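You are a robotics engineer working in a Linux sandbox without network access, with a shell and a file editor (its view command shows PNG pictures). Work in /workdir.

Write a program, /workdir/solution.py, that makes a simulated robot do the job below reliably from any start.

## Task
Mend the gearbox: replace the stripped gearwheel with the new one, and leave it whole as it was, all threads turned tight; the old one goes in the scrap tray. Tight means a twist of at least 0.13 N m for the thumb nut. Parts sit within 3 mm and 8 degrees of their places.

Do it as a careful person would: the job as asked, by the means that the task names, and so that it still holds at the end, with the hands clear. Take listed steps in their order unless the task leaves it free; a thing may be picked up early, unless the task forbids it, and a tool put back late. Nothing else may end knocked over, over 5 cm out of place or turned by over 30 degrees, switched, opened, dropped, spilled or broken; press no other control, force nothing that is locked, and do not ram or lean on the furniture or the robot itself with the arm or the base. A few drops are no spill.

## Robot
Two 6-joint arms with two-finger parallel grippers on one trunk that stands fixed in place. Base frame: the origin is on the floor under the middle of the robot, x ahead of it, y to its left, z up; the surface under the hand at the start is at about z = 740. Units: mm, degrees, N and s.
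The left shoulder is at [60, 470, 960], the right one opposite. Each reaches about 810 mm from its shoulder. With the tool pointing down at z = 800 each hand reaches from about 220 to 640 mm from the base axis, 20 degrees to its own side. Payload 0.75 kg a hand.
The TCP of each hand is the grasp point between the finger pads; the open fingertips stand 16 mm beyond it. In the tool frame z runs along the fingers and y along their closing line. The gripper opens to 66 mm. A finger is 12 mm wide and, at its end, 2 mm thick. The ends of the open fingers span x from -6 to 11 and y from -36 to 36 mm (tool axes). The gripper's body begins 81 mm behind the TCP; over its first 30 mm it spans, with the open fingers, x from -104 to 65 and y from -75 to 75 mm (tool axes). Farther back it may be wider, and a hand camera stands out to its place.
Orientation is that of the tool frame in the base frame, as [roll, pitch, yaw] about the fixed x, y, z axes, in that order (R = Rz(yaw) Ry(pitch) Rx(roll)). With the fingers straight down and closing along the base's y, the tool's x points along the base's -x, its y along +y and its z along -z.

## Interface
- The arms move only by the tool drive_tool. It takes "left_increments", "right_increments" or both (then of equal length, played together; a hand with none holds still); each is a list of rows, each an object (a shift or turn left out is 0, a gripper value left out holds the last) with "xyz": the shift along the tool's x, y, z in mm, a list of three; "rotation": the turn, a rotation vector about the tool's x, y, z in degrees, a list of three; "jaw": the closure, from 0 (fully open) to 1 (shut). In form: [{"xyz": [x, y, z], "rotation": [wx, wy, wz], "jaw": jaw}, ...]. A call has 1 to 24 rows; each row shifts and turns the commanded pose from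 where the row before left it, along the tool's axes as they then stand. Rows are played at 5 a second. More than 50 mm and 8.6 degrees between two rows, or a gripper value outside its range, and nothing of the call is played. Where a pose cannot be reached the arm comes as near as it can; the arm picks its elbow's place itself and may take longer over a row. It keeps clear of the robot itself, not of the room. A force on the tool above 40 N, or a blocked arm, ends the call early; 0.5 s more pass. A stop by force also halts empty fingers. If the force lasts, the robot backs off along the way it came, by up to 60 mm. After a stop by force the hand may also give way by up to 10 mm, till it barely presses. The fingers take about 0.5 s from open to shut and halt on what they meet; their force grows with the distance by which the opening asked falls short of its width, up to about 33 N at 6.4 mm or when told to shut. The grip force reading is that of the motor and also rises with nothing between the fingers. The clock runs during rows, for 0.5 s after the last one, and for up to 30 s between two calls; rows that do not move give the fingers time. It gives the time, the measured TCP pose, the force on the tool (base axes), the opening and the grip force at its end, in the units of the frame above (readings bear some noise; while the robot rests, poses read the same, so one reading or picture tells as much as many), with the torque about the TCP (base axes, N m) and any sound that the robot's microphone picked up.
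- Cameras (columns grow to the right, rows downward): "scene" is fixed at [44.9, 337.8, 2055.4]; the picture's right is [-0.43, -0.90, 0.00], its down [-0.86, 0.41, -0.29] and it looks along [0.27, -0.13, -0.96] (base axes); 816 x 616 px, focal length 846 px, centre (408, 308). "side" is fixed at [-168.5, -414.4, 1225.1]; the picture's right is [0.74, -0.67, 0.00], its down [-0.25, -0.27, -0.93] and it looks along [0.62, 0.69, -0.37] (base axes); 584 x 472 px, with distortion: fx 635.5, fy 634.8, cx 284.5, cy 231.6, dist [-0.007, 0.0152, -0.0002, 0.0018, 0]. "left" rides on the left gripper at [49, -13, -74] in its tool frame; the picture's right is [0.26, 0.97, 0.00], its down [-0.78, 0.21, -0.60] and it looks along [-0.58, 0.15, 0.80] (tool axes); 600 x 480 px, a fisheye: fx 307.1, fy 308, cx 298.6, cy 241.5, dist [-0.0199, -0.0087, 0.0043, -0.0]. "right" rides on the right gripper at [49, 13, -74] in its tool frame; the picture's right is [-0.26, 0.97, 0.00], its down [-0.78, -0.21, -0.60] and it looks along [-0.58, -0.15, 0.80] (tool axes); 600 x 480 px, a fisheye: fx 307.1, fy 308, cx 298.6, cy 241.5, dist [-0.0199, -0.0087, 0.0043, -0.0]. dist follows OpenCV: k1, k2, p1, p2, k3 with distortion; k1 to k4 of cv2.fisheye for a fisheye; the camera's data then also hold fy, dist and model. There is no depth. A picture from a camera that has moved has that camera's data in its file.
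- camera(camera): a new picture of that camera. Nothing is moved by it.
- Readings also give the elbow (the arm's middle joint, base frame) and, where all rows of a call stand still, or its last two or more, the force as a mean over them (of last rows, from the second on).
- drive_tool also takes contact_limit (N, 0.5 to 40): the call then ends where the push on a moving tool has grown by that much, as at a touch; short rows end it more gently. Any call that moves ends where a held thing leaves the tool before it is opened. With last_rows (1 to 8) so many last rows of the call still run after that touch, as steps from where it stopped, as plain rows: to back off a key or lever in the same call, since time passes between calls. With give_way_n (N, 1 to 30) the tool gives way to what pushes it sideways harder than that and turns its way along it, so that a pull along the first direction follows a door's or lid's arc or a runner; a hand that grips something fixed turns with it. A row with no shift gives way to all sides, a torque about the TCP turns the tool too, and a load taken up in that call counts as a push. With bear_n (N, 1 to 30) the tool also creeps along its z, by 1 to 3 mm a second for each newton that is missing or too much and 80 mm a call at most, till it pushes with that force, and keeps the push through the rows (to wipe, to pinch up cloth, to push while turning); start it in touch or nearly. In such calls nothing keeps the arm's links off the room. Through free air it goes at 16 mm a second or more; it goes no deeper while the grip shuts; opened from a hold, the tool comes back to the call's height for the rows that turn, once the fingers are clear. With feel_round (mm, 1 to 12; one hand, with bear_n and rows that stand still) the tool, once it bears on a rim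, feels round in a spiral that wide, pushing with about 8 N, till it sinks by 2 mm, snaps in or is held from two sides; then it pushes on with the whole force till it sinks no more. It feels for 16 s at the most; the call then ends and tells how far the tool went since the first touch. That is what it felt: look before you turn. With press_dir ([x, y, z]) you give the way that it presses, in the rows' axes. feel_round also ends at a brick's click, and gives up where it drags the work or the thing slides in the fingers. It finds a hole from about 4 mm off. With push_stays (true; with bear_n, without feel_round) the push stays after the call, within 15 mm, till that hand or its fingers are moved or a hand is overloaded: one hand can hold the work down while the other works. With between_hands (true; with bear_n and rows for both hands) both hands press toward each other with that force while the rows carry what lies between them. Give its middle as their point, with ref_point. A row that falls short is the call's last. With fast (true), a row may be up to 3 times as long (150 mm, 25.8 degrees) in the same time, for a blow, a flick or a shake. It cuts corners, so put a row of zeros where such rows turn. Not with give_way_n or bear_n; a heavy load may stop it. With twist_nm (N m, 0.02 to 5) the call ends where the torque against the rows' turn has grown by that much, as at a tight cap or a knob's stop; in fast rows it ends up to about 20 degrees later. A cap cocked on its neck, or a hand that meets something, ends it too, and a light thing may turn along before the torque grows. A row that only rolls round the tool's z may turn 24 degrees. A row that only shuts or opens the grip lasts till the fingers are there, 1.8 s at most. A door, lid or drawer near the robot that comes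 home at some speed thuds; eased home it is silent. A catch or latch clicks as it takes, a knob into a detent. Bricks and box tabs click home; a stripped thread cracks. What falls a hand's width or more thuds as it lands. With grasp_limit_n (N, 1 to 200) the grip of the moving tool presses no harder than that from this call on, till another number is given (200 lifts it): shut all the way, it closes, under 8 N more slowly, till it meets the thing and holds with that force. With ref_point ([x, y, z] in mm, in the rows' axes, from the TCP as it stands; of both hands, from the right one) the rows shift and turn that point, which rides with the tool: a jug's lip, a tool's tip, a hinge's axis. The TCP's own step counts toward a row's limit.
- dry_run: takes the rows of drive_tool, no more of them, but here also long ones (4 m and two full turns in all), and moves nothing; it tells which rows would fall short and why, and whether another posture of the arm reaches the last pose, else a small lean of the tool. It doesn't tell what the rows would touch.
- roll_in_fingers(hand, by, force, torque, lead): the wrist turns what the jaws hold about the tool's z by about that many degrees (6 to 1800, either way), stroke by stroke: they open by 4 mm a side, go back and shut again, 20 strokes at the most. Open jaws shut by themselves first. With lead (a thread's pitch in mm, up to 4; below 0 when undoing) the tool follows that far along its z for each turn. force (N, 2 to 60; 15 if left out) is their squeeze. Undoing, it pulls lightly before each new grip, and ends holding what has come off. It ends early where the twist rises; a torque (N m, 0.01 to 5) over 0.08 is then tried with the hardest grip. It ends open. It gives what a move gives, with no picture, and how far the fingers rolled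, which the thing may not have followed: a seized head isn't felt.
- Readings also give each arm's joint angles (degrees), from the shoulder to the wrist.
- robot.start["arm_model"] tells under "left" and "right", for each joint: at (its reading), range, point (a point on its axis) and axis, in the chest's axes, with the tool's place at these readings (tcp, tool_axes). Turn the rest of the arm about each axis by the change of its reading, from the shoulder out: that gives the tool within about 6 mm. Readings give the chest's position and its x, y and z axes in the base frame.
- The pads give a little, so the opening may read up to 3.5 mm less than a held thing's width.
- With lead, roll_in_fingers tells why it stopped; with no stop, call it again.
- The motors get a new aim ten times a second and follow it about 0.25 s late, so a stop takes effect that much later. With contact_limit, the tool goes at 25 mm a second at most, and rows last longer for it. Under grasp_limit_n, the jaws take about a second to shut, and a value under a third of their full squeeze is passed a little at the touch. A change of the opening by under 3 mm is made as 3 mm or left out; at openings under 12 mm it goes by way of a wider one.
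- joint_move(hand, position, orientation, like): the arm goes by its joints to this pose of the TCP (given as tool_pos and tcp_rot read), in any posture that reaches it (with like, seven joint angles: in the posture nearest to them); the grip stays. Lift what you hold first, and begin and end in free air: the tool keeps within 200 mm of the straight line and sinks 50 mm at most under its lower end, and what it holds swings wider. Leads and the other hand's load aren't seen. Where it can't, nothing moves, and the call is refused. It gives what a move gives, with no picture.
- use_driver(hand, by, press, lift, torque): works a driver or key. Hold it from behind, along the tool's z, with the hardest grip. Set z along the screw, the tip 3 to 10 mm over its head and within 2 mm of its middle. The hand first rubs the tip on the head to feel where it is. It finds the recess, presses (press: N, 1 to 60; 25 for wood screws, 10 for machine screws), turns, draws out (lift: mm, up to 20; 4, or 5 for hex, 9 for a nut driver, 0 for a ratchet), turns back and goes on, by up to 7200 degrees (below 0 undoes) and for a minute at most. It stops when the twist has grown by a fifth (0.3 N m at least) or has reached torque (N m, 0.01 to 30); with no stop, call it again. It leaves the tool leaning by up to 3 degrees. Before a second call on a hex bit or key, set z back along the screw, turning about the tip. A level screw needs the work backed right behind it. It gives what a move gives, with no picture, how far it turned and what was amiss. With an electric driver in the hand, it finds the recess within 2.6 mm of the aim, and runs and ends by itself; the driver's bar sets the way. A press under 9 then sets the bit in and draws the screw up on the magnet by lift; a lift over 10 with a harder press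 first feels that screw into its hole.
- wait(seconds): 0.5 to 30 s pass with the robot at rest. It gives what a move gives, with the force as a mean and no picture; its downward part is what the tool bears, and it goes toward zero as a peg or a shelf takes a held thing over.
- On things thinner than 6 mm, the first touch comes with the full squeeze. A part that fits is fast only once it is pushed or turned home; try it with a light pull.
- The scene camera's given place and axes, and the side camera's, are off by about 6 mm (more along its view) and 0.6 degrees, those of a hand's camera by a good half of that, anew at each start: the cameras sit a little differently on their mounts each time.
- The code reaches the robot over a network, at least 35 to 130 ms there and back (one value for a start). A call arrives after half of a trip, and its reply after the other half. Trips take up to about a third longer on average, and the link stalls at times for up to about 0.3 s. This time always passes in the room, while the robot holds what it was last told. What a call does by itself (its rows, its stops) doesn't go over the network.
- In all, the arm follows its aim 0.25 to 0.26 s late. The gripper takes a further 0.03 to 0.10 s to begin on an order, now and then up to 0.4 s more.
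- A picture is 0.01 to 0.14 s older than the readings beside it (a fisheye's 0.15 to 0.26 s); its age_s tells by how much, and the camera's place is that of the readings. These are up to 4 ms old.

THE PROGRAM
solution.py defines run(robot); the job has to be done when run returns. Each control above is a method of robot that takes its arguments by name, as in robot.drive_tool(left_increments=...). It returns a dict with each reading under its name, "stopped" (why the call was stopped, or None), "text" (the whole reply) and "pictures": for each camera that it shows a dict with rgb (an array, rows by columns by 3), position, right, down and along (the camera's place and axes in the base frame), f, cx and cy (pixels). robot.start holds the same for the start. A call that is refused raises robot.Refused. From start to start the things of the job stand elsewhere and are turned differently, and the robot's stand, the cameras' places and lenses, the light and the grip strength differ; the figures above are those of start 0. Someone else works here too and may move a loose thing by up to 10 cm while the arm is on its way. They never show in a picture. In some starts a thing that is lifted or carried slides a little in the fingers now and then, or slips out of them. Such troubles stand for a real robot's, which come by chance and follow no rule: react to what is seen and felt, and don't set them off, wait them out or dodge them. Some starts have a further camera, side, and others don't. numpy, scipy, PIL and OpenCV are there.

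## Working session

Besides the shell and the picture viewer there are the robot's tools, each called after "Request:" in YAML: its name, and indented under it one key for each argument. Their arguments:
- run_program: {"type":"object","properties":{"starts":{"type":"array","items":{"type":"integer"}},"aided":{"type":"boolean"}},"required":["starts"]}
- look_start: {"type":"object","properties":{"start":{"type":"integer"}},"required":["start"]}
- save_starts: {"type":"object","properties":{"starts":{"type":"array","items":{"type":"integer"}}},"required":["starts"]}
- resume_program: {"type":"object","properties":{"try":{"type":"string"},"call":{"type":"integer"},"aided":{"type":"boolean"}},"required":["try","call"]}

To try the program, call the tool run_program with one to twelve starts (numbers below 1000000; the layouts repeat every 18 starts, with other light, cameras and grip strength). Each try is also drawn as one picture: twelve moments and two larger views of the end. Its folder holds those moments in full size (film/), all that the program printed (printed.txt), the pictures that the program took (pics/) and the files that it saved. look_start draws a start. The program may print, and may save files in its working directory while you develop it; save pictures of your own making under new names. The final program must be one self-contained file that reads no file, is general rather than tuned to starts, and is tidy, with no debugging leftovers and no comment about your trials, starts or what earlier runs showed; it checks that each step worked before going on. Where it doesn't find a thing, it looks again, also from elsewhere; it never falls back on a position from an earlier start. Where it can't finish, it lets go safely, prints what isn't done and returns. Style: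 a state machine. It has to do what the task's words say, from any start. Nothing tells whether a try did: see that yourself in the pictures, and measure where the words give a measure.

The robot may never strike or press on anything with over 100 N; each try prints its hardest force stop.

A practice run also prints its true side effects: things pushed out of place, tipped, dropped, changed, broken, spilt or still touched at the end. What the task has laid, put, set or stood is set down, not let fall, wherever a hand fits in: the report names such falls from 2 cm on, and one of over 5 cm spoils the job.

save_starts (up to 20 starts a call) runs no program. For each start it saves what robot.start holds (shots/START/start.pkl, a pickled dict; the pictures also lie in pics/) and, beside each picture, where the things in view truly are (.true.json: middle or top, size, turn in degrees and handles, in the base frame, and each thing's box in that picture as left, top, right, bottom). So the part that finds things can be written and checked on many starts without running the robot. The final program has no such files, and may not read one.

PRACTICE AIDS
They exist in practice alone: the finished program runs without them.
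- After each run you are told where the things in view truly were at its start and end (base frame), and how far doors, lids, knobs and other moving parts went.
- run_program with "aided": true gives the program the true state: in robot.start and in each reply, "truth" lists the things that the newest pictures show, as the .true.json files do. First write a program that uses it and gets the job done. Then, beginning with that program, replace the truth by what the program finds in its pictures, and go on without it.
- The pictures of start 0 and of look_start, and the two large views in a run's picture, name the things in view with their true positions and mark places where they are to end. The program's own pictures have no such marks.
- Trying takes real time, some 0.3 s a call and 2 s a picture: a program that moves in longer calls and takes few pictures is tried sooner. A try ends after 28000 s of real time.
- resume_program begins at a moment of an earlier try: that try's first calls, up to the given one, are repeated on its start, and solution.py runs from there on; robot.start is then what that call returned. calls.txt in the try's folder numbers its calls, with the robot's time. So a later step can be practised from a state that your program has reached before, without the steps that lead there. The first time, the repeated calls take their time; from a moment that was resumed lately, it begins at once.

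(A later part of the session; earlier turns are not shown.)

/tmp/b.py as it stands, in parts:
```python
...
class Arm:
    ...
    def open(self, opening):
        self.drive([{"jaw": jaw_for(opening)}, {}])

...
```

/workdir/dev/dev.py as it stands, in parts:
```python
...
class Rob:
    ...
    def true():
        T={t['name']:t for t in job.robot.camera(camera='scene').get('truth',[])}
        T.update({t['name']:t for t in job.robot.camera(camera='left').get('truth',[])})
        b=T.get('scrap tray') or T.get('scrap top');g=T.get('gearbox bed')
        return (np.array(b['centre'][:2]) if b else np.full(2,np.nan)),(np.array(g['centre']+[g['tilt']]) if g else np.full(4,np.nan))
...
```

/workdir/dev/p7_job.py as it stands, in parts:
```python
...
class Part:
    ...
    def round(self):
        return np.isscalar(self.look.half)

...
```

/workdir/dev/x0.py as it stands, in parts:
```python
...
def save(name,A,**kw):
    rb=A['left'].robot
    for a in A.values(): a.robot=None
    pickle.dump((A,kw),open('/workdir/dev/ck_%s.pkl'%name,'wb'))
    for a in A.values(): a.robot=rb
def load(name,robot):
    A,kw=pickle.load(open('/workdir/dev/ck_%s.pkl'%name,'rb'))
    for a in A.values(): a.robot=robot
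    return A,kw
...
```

```bash
cd /workdir/dev; cat p3_arm.py; cat dev.py
```

```text
from p2_vision import *
import itertools
# ------------------------------------------------------------------ arms

JOINTS = [0, 1, 3, 4, 5, 6]
ROLL_RANGE = 174.0
ROLL_RUN_UP = 1.5  # the roll sticks too hard for smaller steps, so it backs off first
FULL_OPENING = 66.0
EASY_SPAN = 575.0  # from shoulder to wrist; an arm that is stretched farther steers badly
# Degrees by which a joint's command must lead it before it moves down (first row) or up (second row).
BREAKAWAY = np.array([[-0.11, -1.85, -0.8, -0.17, -0.17, -0.15],
                      [0.11, -0.35, -0.25, 0.17, 0.17, 0.15]])
LANDING_SCATTER = np.array([0.07, 0.17, 0.17, 0.1, 0.14, 0.1])
ROLL_FRICTION = 0.05  # N m
OFFSET_SPREAD = np.array([0.3, 0.5, 0.5, 2.0, 2.0, 0.1])
TOLERANCE = np.array([0.6, 0.6, 1.4, 0.8, 0.8])


class Trouble(Exception):
    """A step has not worked. `go_back` names an earlier one that has to be done again."""

    def __init__(self, message, go_back=None):
        super().__init__(message)
        self.go_back = go_back


def row_step(row):
    return frame(turn(row.get("rotation", (0, 0, 0))), row.get("xyz", (0, 0, 0)))


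def rows_through(aim, poses):
    """The fewest rows of drive_tool that lead from an aim through some poses, rounded as the robot rounds them."""
    rows = []
    for pose in poses:
        start, d = aim, gap(aim, pose)
        count = int(max(norm(d[:3]) / 48, norm(d[3:]) / 8.4)) + 1
        for k in range(1, count + 1):
            step = inv(aim) @ moved(start, d * k / count)
            rows.append({"xyz": step[:3, 3].round(1).tolist(), "rotation": turn_of(step[:3, :3]).round(2).tolist()})
            aim = aim @ row_step(rows[-1])
    return rows


def jaw_for(opening):
    return float(np.clip(1 - opening / FULL_OPENING, 0, 1))


def designed_mount(side):
    """The hand camera in its tool's frame."""
    mirror = 1 if side == "left" else -1
    along, right = unit((-0.5765, 0.153 * mirror, 0.8025)), np.array((0.2565 * mirror, 0.9665, 0))
    right = unit(right - along * (right @ along))
    return frame(np.stack([right, np.cross(along, right), along], 1), (48.3, -12.85 * mirror, -74.05))


class Arm:
    """One arm. Its joints are soft and stick, so it is steered joint by joint around their friction."""

    def __init__(self, robot, side):
        self.robot, self.side = robot, side
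        model = robot.start["arm_model"][side]
        chest = np.array(robot.start["chest position"], float)
        self.zero = np.array(model["at"], float)[JOINTS]
        self.points = np.array(model["point"], float)[JOINTS] + chest
        self.axes = np.array([unit(a) for a in np.array(model["axis"], float)[JOINTS]])
        self.tool = frame(Rotation.from_matrix(np.array(model["tool_axes"]).T).as_matrix(), chest + model["tcp"])
        self.shoulder = self.points[1]
        self.hand_length = (self.tool[:3, 3] - self.points[4]) @ self.tool[:3, 2]
        self.clockwise = np.sign(self.axes[5] @ self.tool[:3, 2])
        self.mount = designed_mount(side)
        self.breakaway = BREAKAWAY.copy()
        self.offsets = np.zeros(6)
        self.roll_known = False
        self.roll_samples = [(2.0, 0.28)]
        self.load = None
        self.take(robot.start)
        self.aim = self.read

    def take(self, reply):
        key = self.side + "_"
        self.reply = reply
        self.read = frame(Rotation.from_euler("xyz", reply[key + "tcp_rot"], degrees=True).as_matrix(),
                          reply[key + "tool_pos"])
        self.joints = self.solve(self.read, np.array(reply[key + "joint angles"], float)[JOINTS])
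        self.opening = float(reply[key + "gripper_width"])
        self.torque = float(np.array(reply[key + "moment"]) @ -self.read[:3, 2])

    def forward(self, q):
        """The tool's pose at these joint angles, and its Jacobian."""
        M, axes, points = np.eye(4), [], []
        for axis, point, angle in zip(self.axes, self.points, q - self.zero):
            axes.append(M[:3, :3] @ axis)
            points.append(apply(M, point))
            R = turn(axis * angle)
            M = M @ frame(R, point - R @ point)
        M = M @ self.tool
        axes = np.array(axes)
        return M, np.vstack([np.radians(np.cross(axes, M[:3, 3] - np.array(points))).T, axes.T])

    def solve(self, goal, q):
        q = np.array(q, float)
        for _ in range(40):
            M, J = self.forward(q)
            d = gap(M, goal)
            if np.abs(d).max() < 0.01:
                break
            step = np.linalg.solve(J.T @ J + 0.003 * np.eye(6), J.T @ d)
            q += step * min(1.0, 15 / np.abs(step).max())
            q[2] = max(q[2], 6.0)
        return q

    def posture(self, goal):
        """Joint readings for a true pose of the tool."""
        q = self.solve(goal, self.joints + self.offsets) - self.offsets
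        q[5] = np.clip(wrap(q[5]), -ROLL_RANGE, ROLL_RANGE)
        return q

    @property
    def pose(self):
        """Where the tool truly is, as far as the pictures have told."""
        return self.forward(self.joints + self.offsets)[0]

    def correct(self, seen):
        """Sets the joints' offsets so that the tool has the height and the lean at which it was seen."""
        for _ in range(3):
            M, J = self.forward(self.joints + self.offsets)
            K = J[2:5] * OFFSET_SPREAD
            self.offsets += OFFSET_SPREAD * (K.T @ np.linalg.solve(K @ K.T, gap(M, seen)[2:5]))

    def reach(self, point):
        return norm((np.asarray(point) - self.shoulder)[:2])

    def bearing(self, point):
        return heading(np.asarray(point) - self.shoulder)

    def span(self, pose):
        return norm(apply(pose, (0, 0, -self.hand_length)) - self.shoulder)

    def sync(self):
        """Gives the arm a fresh command where it stands, so that its aim is known."""
        aim = self.command(self.joints, 0)
        position, angles = aim[:3, 3].round(1), Rotation.from_matrix(aim[:3, :3]).as_euler("xyz", degrees=True).round(1)
        self.aim = frame(Rotation.from_euler("xyz", angles, degrees=True).as_matrix(), position)
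        self.take(self.robot.joint_move(hand=self.side, position=position.tolist(), orientation=angles.tolist(),
                                        like=np.insert(self.joints, 2, 0.0).tolist()))

    def drive(self, rows, **options):
        for first in range(0, len(rows), 24):
            part = rows[first:first + 24]
            self.take(self.robot.drive_tool(**{self.side + "_increments": part}, **options))
            for row in part:
                self.aim = self.aim @ row_step(row)
            stopped = self.reply["stopped"]
            if stopped:
                self.sync()
                raise Trouble(f"the {self.side} arm was stopped: {stopped}")

    def command(self, q, way):
        """The aim that holds the joints at q, each about to move down (way -1), up (1) or neither (0)."""
        lead = self.breakaway.mean(0) + way * np.diff(self.breakaway, axis=0)[0] / 2
        lead[1] *= max(0.5, self.reach(self.forward(q)[0][:3, 3]) / 500)
        return self.forward(q + lead)[0]

    def path(self, start, q, step):
        """Joint angles along the straight way from one posture to another."""
        A, B = self.forward(start)[0], self.forward(q)[0]
        change = q - start
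        roll = (change[5] - change[0]) * self.axes[0, 2]
        swing = turn_of(B[:3, :3] @ (A[:3, :3] @ rot_z(roll)).T)
        way = B[:3, 3] - A[:3, 3]
        count = int(max(1, np.ceil(norm(way) / step), np.ceil((abs(roll) + norm(swing)) / 7)))
        postures = [start]
        for t in np.arange(1, count) / count:
            postures.append(self.solve(frame(turn(swing * t) @ A[:3, :3] @ rot_z(roll * t), A[:3, 3] + way * t),
                                       postures[-1]))
        return postures + [q]

    def go(self, q, step=30.0, opening=None, learn=True, run_up=False, start=None):
        """Leads each joint past its friction to q, then eases the command so that nothing creeps.

        The way begins where the arm stands or, so as to keep up a pull, at the posture `start`.
        """
        before = self.joints if start is None else start
        postures = self.path(before, q, step)
        ways = np.clip(np.diff(postures, axis=0) / 0.02, -1, 1)
        aims = [self.command(p, way) for p, way in zip(postures[1:], ways)]
        if len(ways) > 1:
            aims.insert(0, self.command(before, ways[0]))
        if run_up and 0.02 < abs(q[5] - before[5]) < ROLL_RUN_UP:
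            aims.insert(0, self.command(before - ROLL_RUN_UP * np.sign(q - before) * (0, 0, 0, 0, 0, 1), 0))
        aims += [aims[-1], aims[-1], self.command(q, 0)]
        rows = rows_through(self.aim, aims)
        if opening is not None:
            rows[0]["jaw"] = jaw_for(opening)
        self.drive(rows)
        record(self, before, q, ways, step, learn)  # dev
        if learn and np.abs(q - before)[:5].max() < 4:
            for j in np.flatnonzero(np.abs(ways[-1][:5]) == 1):
                self.breakaway[int(ways[-1][j] > 0), j] += np.clip(0.35 * (q - self.joints)[j], -0.15, 0.15)

    def move(self, goal, **options):
        self.go(self.posture(goal), **options)

    def settle(self, goal, loose=1.0, tries=6, drift=(0, 0, 0), yaw=3.0):
        """Trims the pose with as few joints as will do, since every joint that moves lands a little off.

        Before a dip, `drift` is the dip's sideways shift for each mm of height: an error along it does no harm.
        """
        weigh = np.eye(6)
        weigh[:2, 2] = -np.asarray(drift)[:2]
        weigh /= np.append(TOLERANCE, yaw)[:, None]
        for attempt in range(tries + 1):
            d = weigh @ gap(self.pose, goal)
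            if max(norm(d[:2]) / loose, abs(d[2]) / max(loose, 1), norm(d[3:5]) / 1.5, abs(d[5])) < 1.2:
                return True
            if attempt == tries:
                return False
            if np.abs(d).max() > 8:
                self.move(goal, step=10)
                continue
            J = weigh @ self.forward(self.joints + self.offsets)[1]
            choices = []
            for used in itertools.product((0, 1), repeat=6):
                K = J * used
                change = np.linalg.solve(K.T @ K + 0.05 * np.eye(6), K.T @ d)
                choices.append((norm(d - K @ change) ** 2 + norm(K * LANDING_SCATTER) ** 2, used, change))
            self.go(self.joints + min(choices[1:])[2], run_up=True)

    def drift(self, point):
        """How a point that rides with the tool moves for each mm that the shoulder alone raises it."""
        axis = rot_z(self.axes[0, 2] * (self.joints - self.zero)[0]) @ self.axes[1]
        way = np.cross(axis, point - self.shoulder)
        return way / way[2]

    def dip(self, depth):
        """Lowers the tool with the shoulder alone, so that no other joint adds its scatter."""
        q = self.joints.copy()
        q[1] -= depth / self.forward(q)[1][2, 1]
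        self.go(q, step=3.0, learn=False)

    def spin(self, angle, sink=0.0):
        """Rolls the tool about its own axis, clockwise as seen from the wrist.

        With `sink` at 1 the arm is on the point of sinking; with more it presses, by some 5 N for each 1 more.
        """
        count = int(abs(angle) / 21) + 1
        rows = rows_through(self.aim, [self.command(self.joints, np.array((0, -sink, 0, 0, 0, 0)))]) if sink else []
        self.drive(rows + [{"rotation": [0, 0, round(angle / count, 2)]}] * count + [{}])

    def felt_twist(self):
        """The torque on what the fingers have just turned.

        Its reading is noisy and the roll's lag behind its aim is not, so the readings serve to scale the lag.
        """
        lag = self.clockwise * (self.solve(self.aim, self.joints) - self.joints)[5]
        self.roll_samples.append((lag, self.torque))
        lags, torques = np.array(self.roll_samples).T
        return lag * (lags @ torques) / (lags @ lags) - ROLL_FRICTION

    def relax(self):
        self.drive(rows_through(self.aim, [self.command(self.joints, 0)]))

    def open(self, opening):
        self.drive([{"jaw": jaw_for(opening)}, {}])

    def shut(self, force):
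        self.drive([{"jaw": 1.0}, {}], grasp_limit_n=force)

    def picture(self):
        picture = Picture(self.robot.camera(camera=self.side)["pictures"][self.side])
        picture.pose = self.pose @ self.mount
        mask_fingers(picture, self.mount, self.opening)
        return picture

    def calibrate(self):
        """Measures how the camera sits on its mount, by the fingers at two openings."""
        views = []
        for opening in (30, FULL_OPENING):
            self.open(opening)
            self.drive([{}, {}])
            views.append((Picture(self.robot.camera(camera=self.side)["pictures"][self.side]), self.opening))
        self.mount, score = fit_mount(views, designed_mount(self.side))
        note("mount", self.side, score, gap(designed_mount(self.side), self.mount))
        return score
from p8_states import *
import devlog,pickle,os,time,glob
class Rob:
    def __init__(s,r,n=0): s.r=r;s.n=n;s.start=r.start;s.Refused=r.Refused;s.clock=0
    def __getattr__(s,k):
        f=getattr(s.r,k)
        def g(**kw):
            s.n+=1;x=f(**kw);s.clock=x.get('clock',s.clock)
            if k=='camera': devlog.STATE['truth']=[t for t in x.get('truth',[]) if t['name'] in ('thumb nut','bearing bar','gearwheel','stripped gearwheel')]
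            t=[l for l in x['text'].split('\n') if 'sound' in l.lower() or 'heard' in l.lower()]
            if t or x.get('stopped'): note('  !!',s.n,s.clock,x.get('stopped'),t)
            if x.get('stopped'): print('!!',s.n,x.get('stopped')[:90],t)
            return x
        return g
def truth(job,*names):
    T=job.robot.camera(camera='scene').get('truth',[])
    note('  TRUE',[(t['name'],t['centre'],t['yaw'],t['tilt']) for t in T if t['name'] in names])
def checkpoint(job,tag=None):
    r=job.robot;tag=tag or job.state.name
    note('==',tag,'call',r.n,'clock',r.clock)
    if job.state.name=='RECOVER': truth(job,'thumb nut','gearbox bed','bearing bar','gearwheel','stripped gearwheel','scrap tray')
    job.robot=job.left.robot=job.right.robot=None
    pickle.dump((job,r.n,[k for k in r.start['pictures']]),open('ck_%04d_%s.pkl'%(r.n,tag),'wb'))
    job.robot=job.left.robot=job.right.robot=r
    if job.state.name in STOP: raise SystemExit('stop')
Job.checkpoint=checkpoint
STOP=[]
def start(robot,stop=()):
    STOP[:]=stop
    job=Job(Rob(robot))
    try: job.run()
    except SystemExit as e: print('EXIT',e)
def restore(robot,run,call):
    job,n,cams=pickle.load(open(glob.glob('/workdir/runs/%s*/ck_%04d_*.pkl'%(run,call))[0],'rb'))
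    r=Rob(robot,n);r.start=dict(robot.start,pictures=dict.fromkeys(cams));job.robot=job.left.robot=job.right.robot=r
    return job
def resume(robot,run,call,stop=()):
    STOP[:]=stop
    try: restore(robot,run,call).run()
    except SystemExit as e: print('EXIT',e)
# ---- deliberate drops, to practise recovery
def dropper(p,names=None,limit=2,seed=None):
    rng=np.random.default_rng(seed);orig=Arm.drive;st=dict(n=0)
    def drive(arm,rows,**o):
        part=arm.load
        if part and len(rows)>4 and st['n']<limit and (names is None or any(n in part.name for n in names)) and rng.random()<p*len(rows)/10:
            st['n']+=1;k=int(rng.integers(1,len(rows)))
            orig(arm,rows[:k],**o)
            orig(arm,[{'jaw':jaw_for(part.width+8)},{}]);orig(arm,[{'jaw':1.0},{}])
            T=arm.robot.camera(camera='scene').get('truth',[])
            note('DROP',part.name,'from',(arm.pose@part.in_hand)[:3,3],[(t['name'],t['centre'],t['tilt']) for t in T if 'centre' in t and t['name'] in('thumb nut','gearbox bed','bearing bar','gearwheel','stripped gearwheel')])
            if arm.opening<part.width-5: raise Trouble('dropped on purpose')
            return orig(arm,rows[k:],**o)
        return orig(arm,rows,**o)
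    Arm.drive=drive
# ---- juggling: drop parts at many places and put them upright again
TN={'left thumb nut':'thumb nut','right thumb nut':'thumb nut','new gearwheel':'gearwheel','bearing bar':'bearing bar','stripped gearwheel':'stripped gearwheel'}
def true_of(job,part):
    T=job.robot.camera(camera='scene').get('truth',[])
    return [(t['centre'],t['tilt']) for t in T if t['name']==TN[part.name]]
def drop(job,part,rng,where,tilt=0):
    arm=job.left
    job.pick_up(arm,part)
    if where=='table': P=np.array((rng.uniform(340,480),rng.uniform(370,450),TRAVEL_HEIGHT-rng.uniform(0,60)))
    elif where=='box': P=apply(job.box,(rng.uniform(-70,70),rng.uniform(-35,35),rng.uniform(125,150)))
    else:
        P=apply(job.board,(0,0,0))+job.board[:3,0]*np.sign(job.board[1,0])*rng.uniform(170,240)+job.board[:3,1]*rng.uniform(-50,50);P[2]=TRAVEL_HEIGHT-rng.uniform(0,40)
    job.travel(arm,frame(leaning(arm.bearing(P)+rng.choice((-90,90)),tilt),P))
    arm.drive([{'jaw':jaw_for(part.width+8)},{},{},{}]);job.lose(arm);job.robot.wait(seconds=2)
    note('DROP',part.name,where,P,true_of(job,part))
def juggle(robot,plan,seed=0):
    STOP[:]=['REMOVE_NUTS'];job=Job(Rob(robot));rng=np.random.default_rng(int(abs(robot.start['left_tool_pos'][0]*10))+seed)
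    try: job.run()
    except SystemExit: pass
    STOP[:]=[];lost=set()
    for k,(name,where,tilt) in enumerate(plan):
        part=dict(gear=job.new_gear,nut=job.nuts[0],nut2=job.nuts[1])[name]
        if name in lost: continue
        job.checkpoint('J%d'%k)
        try:
            if part.mounted: job.unscrew(part)
            drop(job,part,rng,where,tilt)
        except Trouble as t:
            note('TROUBLE before drop',t);job.recover();continue
        job.checkpoint('D%d'%k);before=true_of(job,part);n=job.robot.n
        for tries in range(3):
            try: job.park(job.left,part);break
            except Trouble as t: note('TROUBLE',t);print('  trouble',t);job.recover()
        else: lost.add(name)
        print(k,name,where,[b for b in before if b[0][2]!=843],'->',[b for b in true_of(job,part) if b[0][2]!=843],job.robot.n-n,'calls','LOST'*(name in lost));note('RESULT',true_of(job,part))
        if job.left.load: break
# ---- sliding the gearbox to and fro
def slides(robot,variants):
    STOP[:]=['DRAW_NEAR'];job=Job(Rob(robot))
    try: job.run()
    except SystemExit: pass
    STOP[:]=[];arm,bar=job.left,job.bar
    job.park(arm,job.new_gear)
    def true():
        T={t['name']:t for t in job.robot.camera(camera='scene').get('truth',[])}
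        T.update({t['name']:t for t in job.robot.camera(camera='left').get('truth',[])})
        b=T.get('scrap tray') or T.get('scrap top');g=T.get('gearbox bed')
        return (np.array(b['centre'][:2]) if b else np.full(2,np.nan)),(np.array(g['centre']+[g['tilt']]) if g else np.full(4,np.nan))
    def slide(target,keep,lift):
        job.find_gearbox(arm)
        farther=max(job.box,target,key=lambda pose:arm.reach(pose[:3,3]))
        here,job.box=job.box,farther
        _,yaw,lean=job.choose_grasp(arm,bar,job.place_of(bar));job.box=here
        b0,g0=true()
        job.close_on(arm,bar,yaw+heading(here[:3,0])-heading(farther[:3,0]),lean,HARDEST_GRIP)
        hold=inv(job.box)@arm.pose
        f=lambda pose:arm.posture(raised(pose@hold,lift*(arm.reach(pose[:3,3])/470)**2))
        try:
            q=f(job.box);arm.go(q,step=3,learn=False);z0=gap(job.box@hold,arm.pose)[2];_,g1=true()
            arm.go(f(target),step=6,learn=False,start=q if keep else None);e=gap(target@hold,arm.pose);_,g2=true()
            arm.move(raised(target@hold,-1),step=3,learn=False)
        finally: job.box=levelled(arm.pose@inv(hold),BOARD_TOP)
        job.let_go(arm,bar,20);job.find_gearbox(arm)
        b1,g3=true()
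        note('SLIDE',keep,lift,'reach %.0f>%.0f'%(arm.reach(here[:3,3]),arm.reach(target[:3,3])),'lean',lean,'board',norm(b1-b0),'z0',z0,g1[2:],'end',e[:3],g2[2:],'miss',gap(job.box,target)[[0,1,5]])
    home=job.home;u=unit((arm.shoulder-home[:3,3])*(0,1,0))
    for keep,lift in variants:
        for d in (25,0,min(70,max(30,(arm.reach(home[:3,3])-400))),0):
            try: slide(shift(*(u*d))@home,keep,lift)
            except Trouble as t: note('SLIDE trouble',t);job.recover()
# ---- after the job: at what twist does each nut begin to turn?
def verify(robot):
    STOP[:]=[];job=Job(Rob(robot));job.run();arm=job.left
    def angle(part):
        T=job.robot.camera(camera='left').get('truth',[])
        bed=[t for t in T if t['name'] in('gearbox bed','bearing bar')];P=job.place_of(part)[:2,3]
        n=[t for t in T if t['name']=='thumb nut' and norm(np.array(t['centre'][:2])-P)<40]
        return (n[0]['yaw']-bed[0]['yaw'],bed[0]['yaw']) if n and bed else (np.nan,np.nan)
    for part,way in zip(job.nuts,(1,-1)):
        try:
            across=heading(job.box[:3,0])+20*way-arm.bearing(job.place_of(part)[:3,3])
            job.find_gearbox(arm);a0=angle(part)
            job.grip_nut(part,wrap(across,180),HARDEST_GRIP);out=[(0,0,wrap(angle(part)[0]-a0[0]))]
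            for k in range(12 if way>0 else 24):
                arm.spin(1.5*way if k<8 else 3*way);lag=arm.clockwise*(arm.solve(arm.aim,arm.joints)-arm.joints)[5]
                l,t=np.array(arm.roll_samples).T;a=angle(part)
                out.append((abs(lag*(l@t)/(l@l))-ROLL_FRICTION,abs(arm.torque),wrap(a[0]-a0[0])))
                if out[-1][0]>0.27: break
            note('VERIFY',part.name,way,'%.2f'%job.twists[part],' '.join('%.2f/%.2f:%.0f'%o for o in out))
            job.let_go(arm,part,16)
        except Trouble as t: note('VERIFY trouble',t);job.recover()
```

```bash
cd /workdir; ls shots | head -40; python - <<'E'
import glob,json
from PIL import Image
ims=[]
for s in range(18):
    f=glob.glob(f'shots/{s}/pics/*scene.png')
    if f: ims.append(Image.open(f[0]).convert('RGB').crop((150,100,700,520)).resize((330,252)))
W=Image.new('RGB',(330*6,252*3))
for i,im in enumerate(ims): W.paste(im,(330*(i%6),252*(i//6)))
W.save('/tmp/a.png');print(len(ims))
names={}
for s in range(18):
    for f in glob.glob(f'shots/{s}/pics/*scene*.true.json')+glob.glob(f'shots/{s}/*scene*.true.json'):
        T=json.load(open(f))
        T=T if isinstance(T,list) else T.get('things',T)
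        print(s,[(t['name'][:14],[round(x) for x in t.get('centre',t.get('top',[0,0,0]))[:2]]) for t in T if t['name'] not in('thumb nut','bearing bar','stripped gearwheel')])
        break
E
```

```text
0
1
10
11
12
13
14
15
16
17
2
3
4
5
6
7
8
9
18
0 [('gearbox bed', [357, 122]), ('idler gear', [350, 137]), ('gearwheel', [414, 327]), ('scrap', [445, -42]), ('scrap tray', [445, -42]), ('gearbox work b', [388, 107]), ('blue club t-sh', [514, -415])]
1 [('gearbox bed', [343, 23]), ('idler gear', [335, 38]), ('gearwheel', [495, 170]), ('scrap', [419, -137]), ('scrap tray', [419, -137]), ('gearbox work b', [389, 4]), ('gearbox leafle', [719, -9])]
2 [('gearbox bed', [351, 24]), ('idler gear', [346, 41]), ('gearwheel', [490, 141]), ('scrap', [417, -156]), ('scrap tray', [417, -156]), ('gearbox work b', [381, 13])]
3 [('gearbox bed', [337, 58]), ('idler gear', [335, 75]), ('gearwheel', [460, 145]), ('scrap', [417, -159]), ('scrap tray', [417, -159]), ('gearbox work b', [391, -10]), ('gearbox leafle', [702, 39])]
4 [('gearbox bed', [390, 69]), ('idler gear', [385, 85]), ('gearwheel', [512, 254]), ('scrap', [479, -106]), ('scrap tray', [479, -106]), ('gearbox work b', [419, 56])]
5 [('gearbox bed', [422, 58]), ('idler gear', [433, 71]), ('gearwheel', [489, 256]), ('scrap', [472, -118]), ('gearbox work b', [402, 26]), ('scrap tray', [472, -118]), ('gearbox leafle', [653, 168])]
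6 [('gearbox bed', [466, 35]), ('idler gear', [467, 52]), ('gearwheel', [356, 112]), ('scrap', [442, -119]), ('scrap tray', [442, -119]), ('gearbox work b', [426, 32])]
7 [('gearbox bed', [347, 99]), ('idler gear', [337, 112]), ('gearwheel', [501, 230]), ('scrap', [341, -84]), ('scrap tray', [341, -84]), ('gearbox work b', [352, 70]), ('gearbox leafle', [696, 15])]
8 [('gearbox bed', [427, 67]), ('idler gear', [427, 84]), ('gearwheel', [412, 219]), ('scrap', [472, -93]), ('gearbox work b', [430, 40]), ('scrap tray', [472, -93])]
9 [('gearbox bed', [402, 69]), ('idler gear', [400, 86]), ('gearwheel', [550, 230]), ('scrap', [457, -85]), ('scrap tray', [457, -85]), ('gearbox work b', [434, 86]), ('blue club t-sh', [514, -415])]
10 [('gearbox bed', [412, 80]), ('idler gear', [406, 96]), ('gearwheel', [543, 60]), ('scrap', [448, -94]), ('scrap tray', [448, -94]), ('gearbox work b', [431, 47]), ('blue club t-sh', [514, -415]), ('gearbox leafle', [765, 44])]
11 [('gearbox bed', [407, 74]), ('idler gear', [411, 91]), ('gearwheel', [510, 122]), ('scrap', [459, -111]), ('scrap tray', [459, -111]), ('gearbox work b', [428, 59]), ('blue club t-sh', [514, -415])]
12 [('gearbox bed', [384, 77]), ('idler gear', [382, 94]), ('gearwheel', [411, 267]), ('scrap', [398, -131]), ('scrap tray', [398, -131]), ('gearbox work b', [389, 42]), ('gearbox leafle', [671, 192]), ('blue club t-sh', [464, -415])]
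13 [('gearbox bed', [386, -8]), ('idler gear', [395, 7]), ('gearwheel', [422, 205]), ('scrap', [395, -168]), ('scrap tray', [395, -168]), ('gearbox work b', [421, -19]), ('blue club t-sh', [464, -465]), ('gearbox leafle', [684, 8])]
14 [('gearbox bed', [368, 118]), ('idler gear', [366, 135]), ('gearwheel', [478, 288]), ('scrap', [500, -20]), ('gearbox work b', [416, 57]), ('scrap tray', [500, -20])]
15 [('gearbox bed', [348, 41]), ('idler gear', [347, 58]), ('gearwheel', [456, 52]), ('scrap', [373, -165]), ('scrap tray', [373, -165]), ('gearbox work b', [360, 7]), ('gearbox leafle', [666, 25])]
16 [('gearbox bed', [355, 87]), ('idler gear', [349, 103]), ('gearwheel', [410, 245]), ('scrap', [349, -108]), ('scrap tray', [349, -108]), ('gearbox work b', [325, 53]), ('gearbox leafle', [662, 47]), ('tape measure', [650, 604]), ('enamel mug', [750, 514]), ('blue club t-sh', [464, -415])]
17 [('gearbox bed', [326, 200]), ('idler gear', [325, 217]), ('gearwheel', [436, 254]), ('scrap', [457, -46]), ('gearbox work b', [395, 67]), ('scrap tray', [457, -46]), ('gearbox leafle', [684, 144])]
```

View /tmp/a.png

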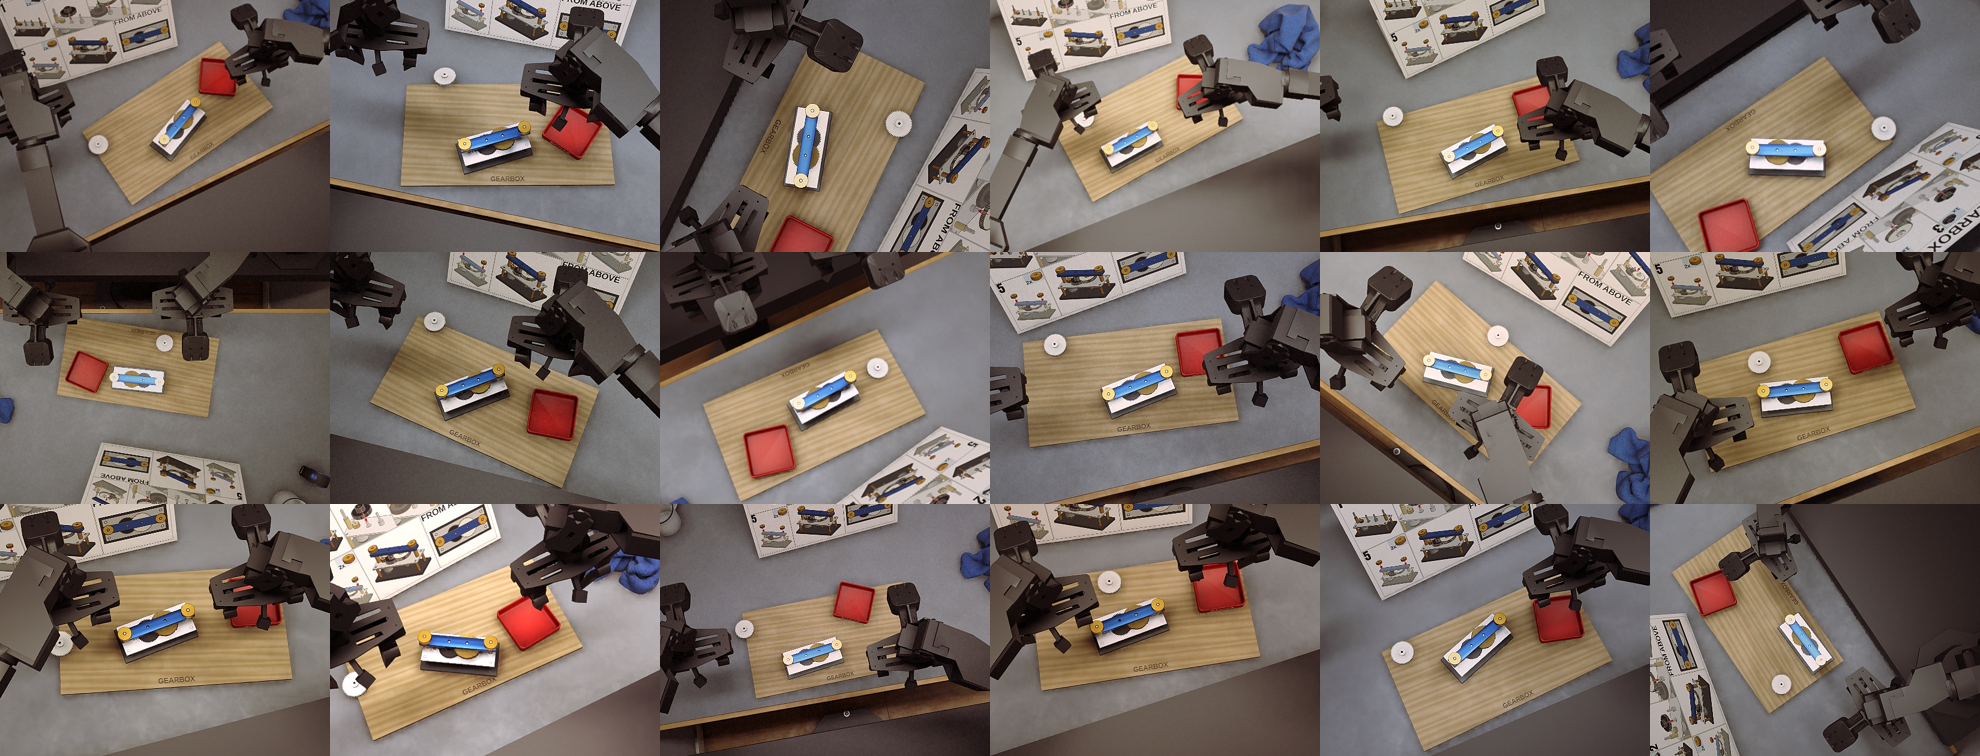

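```bash
cd /workdir; ls runs/048_start95 | tr '\n' ' ' | cut -c1-2500; echo; cat dev/devlog.py; cat dev/t30.py; grep -n "TROUBLE\|LOST\|fallen\|TRUE\|==" runs/048_start95/log.txt | tail -70 | cut -c1-260
```

```text
calls.txt ck_0000_GET_READY.pkl ck_0016_SURVEY.pkl ck_0027_DRAW_NEAR.pkl ck_0044_REMOVE_NUTS.pkl ck_0186_REMOVE_BAR.pkl ck_0210_SCRAP_GEAR.pkl ck_0243_FIT_GEAR.pkl ck_0262_RECOVER.pkl ck_0268_FIT_GEAR.pkl ck_0288_RECOVER.pkl ck_0293_FIT_GEAR.pkl ck_0313_RECOVER.pkl ck_0318_FIT_GEAR.pkl ck_0336_RECOVER.pkl ck_0341_FIT_GEAR.pkl ck_0384_RECOVER.pkl ck_0388_FIT_GEAR.pkl ck_0431_RECOVER.pkl ck_0435_FIT_GEAR.pkl ck_0479_RECOVER.pkl ck_0484_FIT_GEAR.pkl ck_0525_GIVE_UP.pkl film film.png log.txt moves.pkl pics printed.txt shots solution.py 

import numpy as np,pickle,os
np.set_printoptions(precision=2,suppress=True,linewidth=200)
STATE=dict(n=0,on=True,keep=True)
def note(*a):
    if STATE['on']:
        with open('log.txt','a') as f: print(*['%.2f'%x if isinstance(x,(float,np.floating)) else x for x in a],file=f)
def snap(tag,picture,arm=None,**kw):
    if not STATE['keep']: return
    import cv2
    STATE['n']+=1;os.makedirs('shots',exist_ok=True);p=picture
    d=dict(tag=tag,png=cv2.imencode('.png',p.rgb)[1],focal=p.focal,centre=p.centre,dist=p.dist,fisheye=p.fisheye,pose=p.pose,**kw)
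    if arm is not None: d.update(mount=arm.mount,opening=arm.opening,read=arm.read,joints=arm.joints,offsets=arm.offsets.copy(),side=arm.side)
    pickle.dump(d,open('shots/%03d_%s.pkl'%(STATE['n'],tag),'wb'))
def record(arm,before,q,ways,step,learn):
    with open('moves.pkl','ab') as f: pickle.dump(dict(side=arm.side,before=before,q=q,after=arm.joints,way=ways[-1],n=len(ways),step=step,learn=learn,edge=arm.breakaway.copy(),load=arm.load and arm.load.name,reach=arm.reach(arm.read[:3,3]),err=(arm.read-arm.forward(q)[0])[:3,3]),f)
def TRUTH(): return STATE.get('truth')
from view import *
from dev import TN
def cases(pat='040_*',radius=None):
    out=[]
    for f in sorted(glob.glob('/workdir/runs/%s/shots/*_fallen.pkl'%pat)):
        if radius and pickle.load(open(f,'rb'))['radius']!=radius: continue
        p,d=shot(f);T=[t for t in d['T'] if t['name']==TN[d['name']]]
        if not T: continue
        t=min(T,key=lambda t:norm(np.array(t['centre'])[:2]-d['G'][:2,3])+200*(t['centre'][2]==843))
        out.append((f,p,d,t))
    return out
if __name__=='__main__':
    C=cases();print(len(C));ims=[]
    for f,p,d,t in C[:200:6][:20]:
        M=d['M'];print(f.split('/')[-3][4:],f.split('/')[-1][:3],d['name'][:8],d['radius'],t['centre'],t['tilt'],apply(M,(0,0,7)).round(),round(tilt_of(M)))
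        h=80;u=np.clip(p.project(apply(M,(0,0,7))),(h,h),(600-h,480-h)).astype(int);box=(u[0]-h,u[1]-h,u[0]+h,u[1]+h)
        ims.append(zoom(p,[(d['S'],M)],box,300,'%d/%d'%(tilt_of(M),t['tilt'])))
    sheet(ims,5)
231:== RECOVER call 383 clock 731.20
232:  TRUE [('gearbox bed', [411.0, 70.0, 799.0], -130.0, 0), ('gearwheel', [514.0, -42.0, 773.0], -76.0, 90), ('bearing bar', [370.0, 416.0, 745.0], -9.0, 0), ('thumb nut', [419.0, 307.0, 747.0], -160.0, 0), ('thumb nut', [311.0, 311.0, 747.0], -122.0, 0), ('
233:== FIT_GEAR call 388 clock 735.30
234:   fallen new gearwheel [(0.41, array([ 459., -126.,  755.]), 87), (0.39, array([ 455., -121.,  758.]), 113), (0.37, array([ 460., -119.,  764.]), 114)]
235:   fallen new gearwheel [(0.45, array([543., 174., 764.]), 52), (0.45, array([440.,  89., 816.]), 121), (0.41, array([403.,  67., 854.]), 122)]
236:   fallen new gearwheel [(0.49, array([ 440., -107.,  772.]), 91), (0.42, array([ 484., -137.,  756.]), 114), (0.41, array([ 456., -112.,  775.]), 90)]
237:   fallen new gearwheel [(0.26, array([389.,  26., 856.]), 161), (0.17, array([395.,  27., 849.]), 27)]
238:   fallen new gearwheel [(0.46, array([ 478., -138.,  749.]), 87), (0.46, array([ 500., -100.,  751.]), 70), (0.43, array([ 471., -143.,  757.]), 97)]
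239:   fallen new gearwheel [(0.38, array([412., 101., 847.]), 159), (0.34, array([403., 103., 840.]), 39), (0.32, array([403.,  97., 849.]), 69)]
240:   fallen new gearwheel [(0.52, array([469.,  79., 765.]), 86)]
241:   fallen new gearwheel [(0.51, array([ 465., -113.,  771.]), 120), (0.48, array([ 467., -128.,  765.]), 66), (0.45, array([ 468., -116.,  769.]), 115)]
242:   fallen new gearwheel []
243:   fallen new gearwheel [(0.4, array([439., 100., 820.]), 114), (0.4, array([438.,  93., 817.]), 115), (0.4, array([560., 185., 778.]), 166)]
244:   fallen new gearwheel [(0.51, array([563., 196., 742.]), 86), (0.41, array([359., 417., 770.]), 95), (0.39, array([565., 200., 748.]), 88)]
245:   fallen new gearwheel [(0.61, array([595., 316., 763.]), 20), (0.55, array([373., 422., 763.]), 79), (0.4, array([352., 412., 755.]), 29)]
246:   fallen new gearwheel [(0.59, array([419., 128., 824.]), 2), (0.55, array([426., 118., 802.]), 4), (0.54, array([417., 131., 795.]), 94)]
247:   fallen new gearwheel [(0.64, array([471.,  75., 743.]), 98), (0.57, array([319., 425., 765.]), 95), (0.52, array([319., 422., 770.]), 95)]
248:   fallen new gearwheel [(0.55, array([431., 137., 809.]), 88), (0.54, array([438., 136., 809.]), 71), (0.49, array([431., 119., 809.]), 145)]
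249:   fallen new gearwheel [(0.7, array([404., 414., 763.]), 90), (0.4, array([380., 419., 757.]), 112), (0.38, array([379., 422., 768.]), 127)]
250:   fallen new gearwheel [(0.57, array([403., 414., 774.]), 90), (0.36, array([378., 424., 775.]), 128), (0.35, array([401., 412., 770.]), 138)]
251:   fallen new gearwheel [(0.45, array([372., 412., 759.]), 69), (0.39, array([357., 413., 769.]), 67), (0.38, array([350., 422., 762.]), 148)]
252:   fallen new gearwheel [(0.36, array([317., 442., 764.]), 131), (0.35, array([317., 439., 760.]), 114), (0.35, array([319., 423., 753.]), 76)]
253:   fallen new gearwheel [(0.64, array([562., 359., 762.]), 104), (0.56, array([562., 356., 760.]), 104), (0.38, array([554., 350., 760.]), 39)]
254:TROUBLE the new gearwheel cannot be found
255:== RECOVER call 430 clock 881.00
256:  TRUE [('gearbox bed', [411.0, 70.0, 799.0], -130.0, 0), ('gearwheel', [514.0, -42.0, 773.0], -76.0, 90), ('bearing bar', [370.0, 416.0, 745.0], -9.0, 0), ('thumb nut', [419.0, 307.0, 747.0], -160.0, 0), ('thumb nut', [311.0, 311.0, 747.0], -122.0, 0), ('
257:== FIT_GEAR call 435 clock 887.90
258:   fallen new gearwheel [(0.42, array([482., -92., 766.]), 139), (0.41, array([ 491., -103.,  751.]), 90)]
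259:   fallen new gearwheel [(0.43, array([402.,  66., 853.]), 120), (0.42, array([541., 175., 770.]), 51), (0.38, array([449.,  96., 814.]), 63)]
260:   fallen new gearwheel [(0.48, array([ 454., -120.,  764.]), 93), (0.47, array([ 437., -105.,  772.]), 90), (0.39, array([ 458., -122.,  761.]), 88)]
261:   fallen new gearwheel [(0.55, array([ 481., -121.,  758.]), 54), (0.53, array([ 461., -108.,  781.]), 128), (0.52, array([ 471., -118.,  766.]), 42)]
262:   fallen new gearwheel [(0.42, array([ 476., -112.,  766.]), 94), (0.4, array([ 493., -109.,  746.]), 60), (0.38, array([ 485., -100.,  760.]), 114)]
263:   fallen new gearwheel [(0.38, array([409., 100., 861.]), 136), (0.36, array([408.,  99., 856.]), 112), (0.36, array([402.,  89., 851.]), 114)]
264:   fallen new gearwheel [(0.51, array([461.,  79., 757.]), 90)]
265:   fallen new gearwheel [(0.46, array([ 468., -123.,  764.]), 58), (0.38, array([370.,  25., 852.]), 143), (0.37, array([370.,  24., 850.]), 143)]
266:   fallen new gearwheel [(0.46, array([407., 102., 833.]), 118), (0.44, array([410., 105., 815.]), 84), (0.43, array([416., 106., 819.]), 168)]
267:   fallen new gearwheel [(0.43, array([437.,  97., 823.]), 118), (0.4, array([439.,  92., 817.]), 114), (0.4, array([441., 100., 811.]), 121)]
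268:   fallen new gearwheel [(0.44, array([547., 320., 744.]), 36), (0.42, array([359., 418., 767.]), 94), (0.35, array([558., 212., 748.]), 110)]
269:   fallen new gearwheel [(0.53, array([604., 312., 768.]), 161), (0.48, array([374., 420., 774.]), 79), (0.43, array([372., 415., 745.]), 63)]
270:   fallen new gearwheel [(0.71, array([603., 337., 761.]), 39), (0.59, array([555., 342., 770.]), 117), (0.51, array([413., 133., 803.]), 120)]
272:   fallen new gearwheel []
273:   fallen new gearwheel []
274:   fallen new gearwheel [(0.3, array([610., 337., 769.]), 95)]
275:   fallen new gearwheel []
276:TROUBLE it is not clear how the new gearwheel lies
277:== RECOVER call 478 clock 1035.90
278:  TRUE [('gearbox bed', [411.0, 70.0, 799.0], -130.0, 0), ('gearwheel', [514.0, -42.0, 773.0], -76.0, 90), ('bearing bar', [370.0, 416.0, 745.0], -9.0, 0), ('thumb nut', [419.0, 307.0, 747.0], -160.0, 0), ('thumb nut', [311.0, 311.0, 747.0], -122.0, 0), ('
279:== FIT_GEAR call 484 clock 1042.30
280:   fallen new gearwheel [(0.59, array([612., 322., 759.]), 98)]
281:   fallen new gearwheel []
282:   fallen new gearwheel [(0.51, array([604., 339., 746.]), 62), (0.51, array([615., 334., 762.]), 95), (0.46, array([589., 199., 760.]), 86)]
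283:   fallen new gearwheel [(0.44, array([595., 336., 760.]), 47)]
284:   fallen new gearwheel [(0.67, array([611., 305., 755.]), 97), (0.55, array([611., 314., 759.]), 96)]
285:   fallen new gearwheel [(0.42, array([595., 203., 748.]), 27), (0.42, array([350., 410., 766.]), 87), (0.42, array([602., 197., 740.]), 27)]
286:   fallen new gearwheel [(0.55, array([376., 423., 758.]), 81), (0.49, array([361., 413., 746.]), 68), (0.42, array([348., 411., 758.]), 30)]
287:   fallen new gearwheel [(0.57, array([423., 123., 826.]), 176), (0.53, array([416., 134., 802.]), 87), (0.52, array([416., 127., 827.]), 4)]
288:   fallen new gearwheel [(0.58, array([477.,  70., 746.]), 23), (0.56, array([467.,  56., 753.]), 143), (0.53, array([466.,  88., 746.]), 83)]
289:   fallen new gearwheel [(0.6, array([431., 142., 816.]), 91), (0.59, array([431., 140., 814.]), 91), (0.55, array([424., 130., 813.]), 36)]
290:   fallen new gearwheel [(0.47, array([404., 414., 767.]), 88), (0.44, array([401., 413., 766.]), 75), (0.38, array([380., 419., 756.]), 120)]
291:   fallen new gearwheel [(0.51, array([402., 417., 768.]), 88), (0.37, array([378., 423., 775.]), 128), (0.36, array([402., 430., 761.]), 138)]
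292:   fallen new gearwheel [(0.45, array([371., 413., 763.]), 70), (0.4, array([350., 423., 771.]), 130), (0.39, array([356., 415., 768.]), 67)]
293:   fallen new gearwheel [(0.39, array([318., 423., 757.]), 71), (0.37, array([319., 438., 763.]), 114), (0.37, array([320., 423., 760.]), 78)]
294:   fallen new gearwheel []
295:   fallen new gearwheel [(0.36, array([407., 100., 849.]), 90), (0.35, array([407.,  91., 852.]), 119), (0.33, array([394.,  43., 859.]), 176)]
296:   fallen new gearwheel [(0.54, array([468.,  80., 749.]), 62)]
297:   fallen new gearwheel [(0.46, array([ 465., -127.,  765.]), 69), (0.43, array([372.,  24., 846.]), 92), (0.23, array([381.,  20., 852.]), 87)]
298:   fallen new gearwheel [(0.42, array([410., 101., 810.]), 36), (0.41, array([409., 104., 826.]), 116)]
299:   fallen new gearwheel [(0.77, array([519., -40., 774.]), 92), (0.58, array([523., -46., 766.]), 117), (0.55, array([516., -50., 762.]), 65)]
300:TROUBLE the new gearwheel cannot be found
301:== GIVE_UP call 525 clock 1165.60
```

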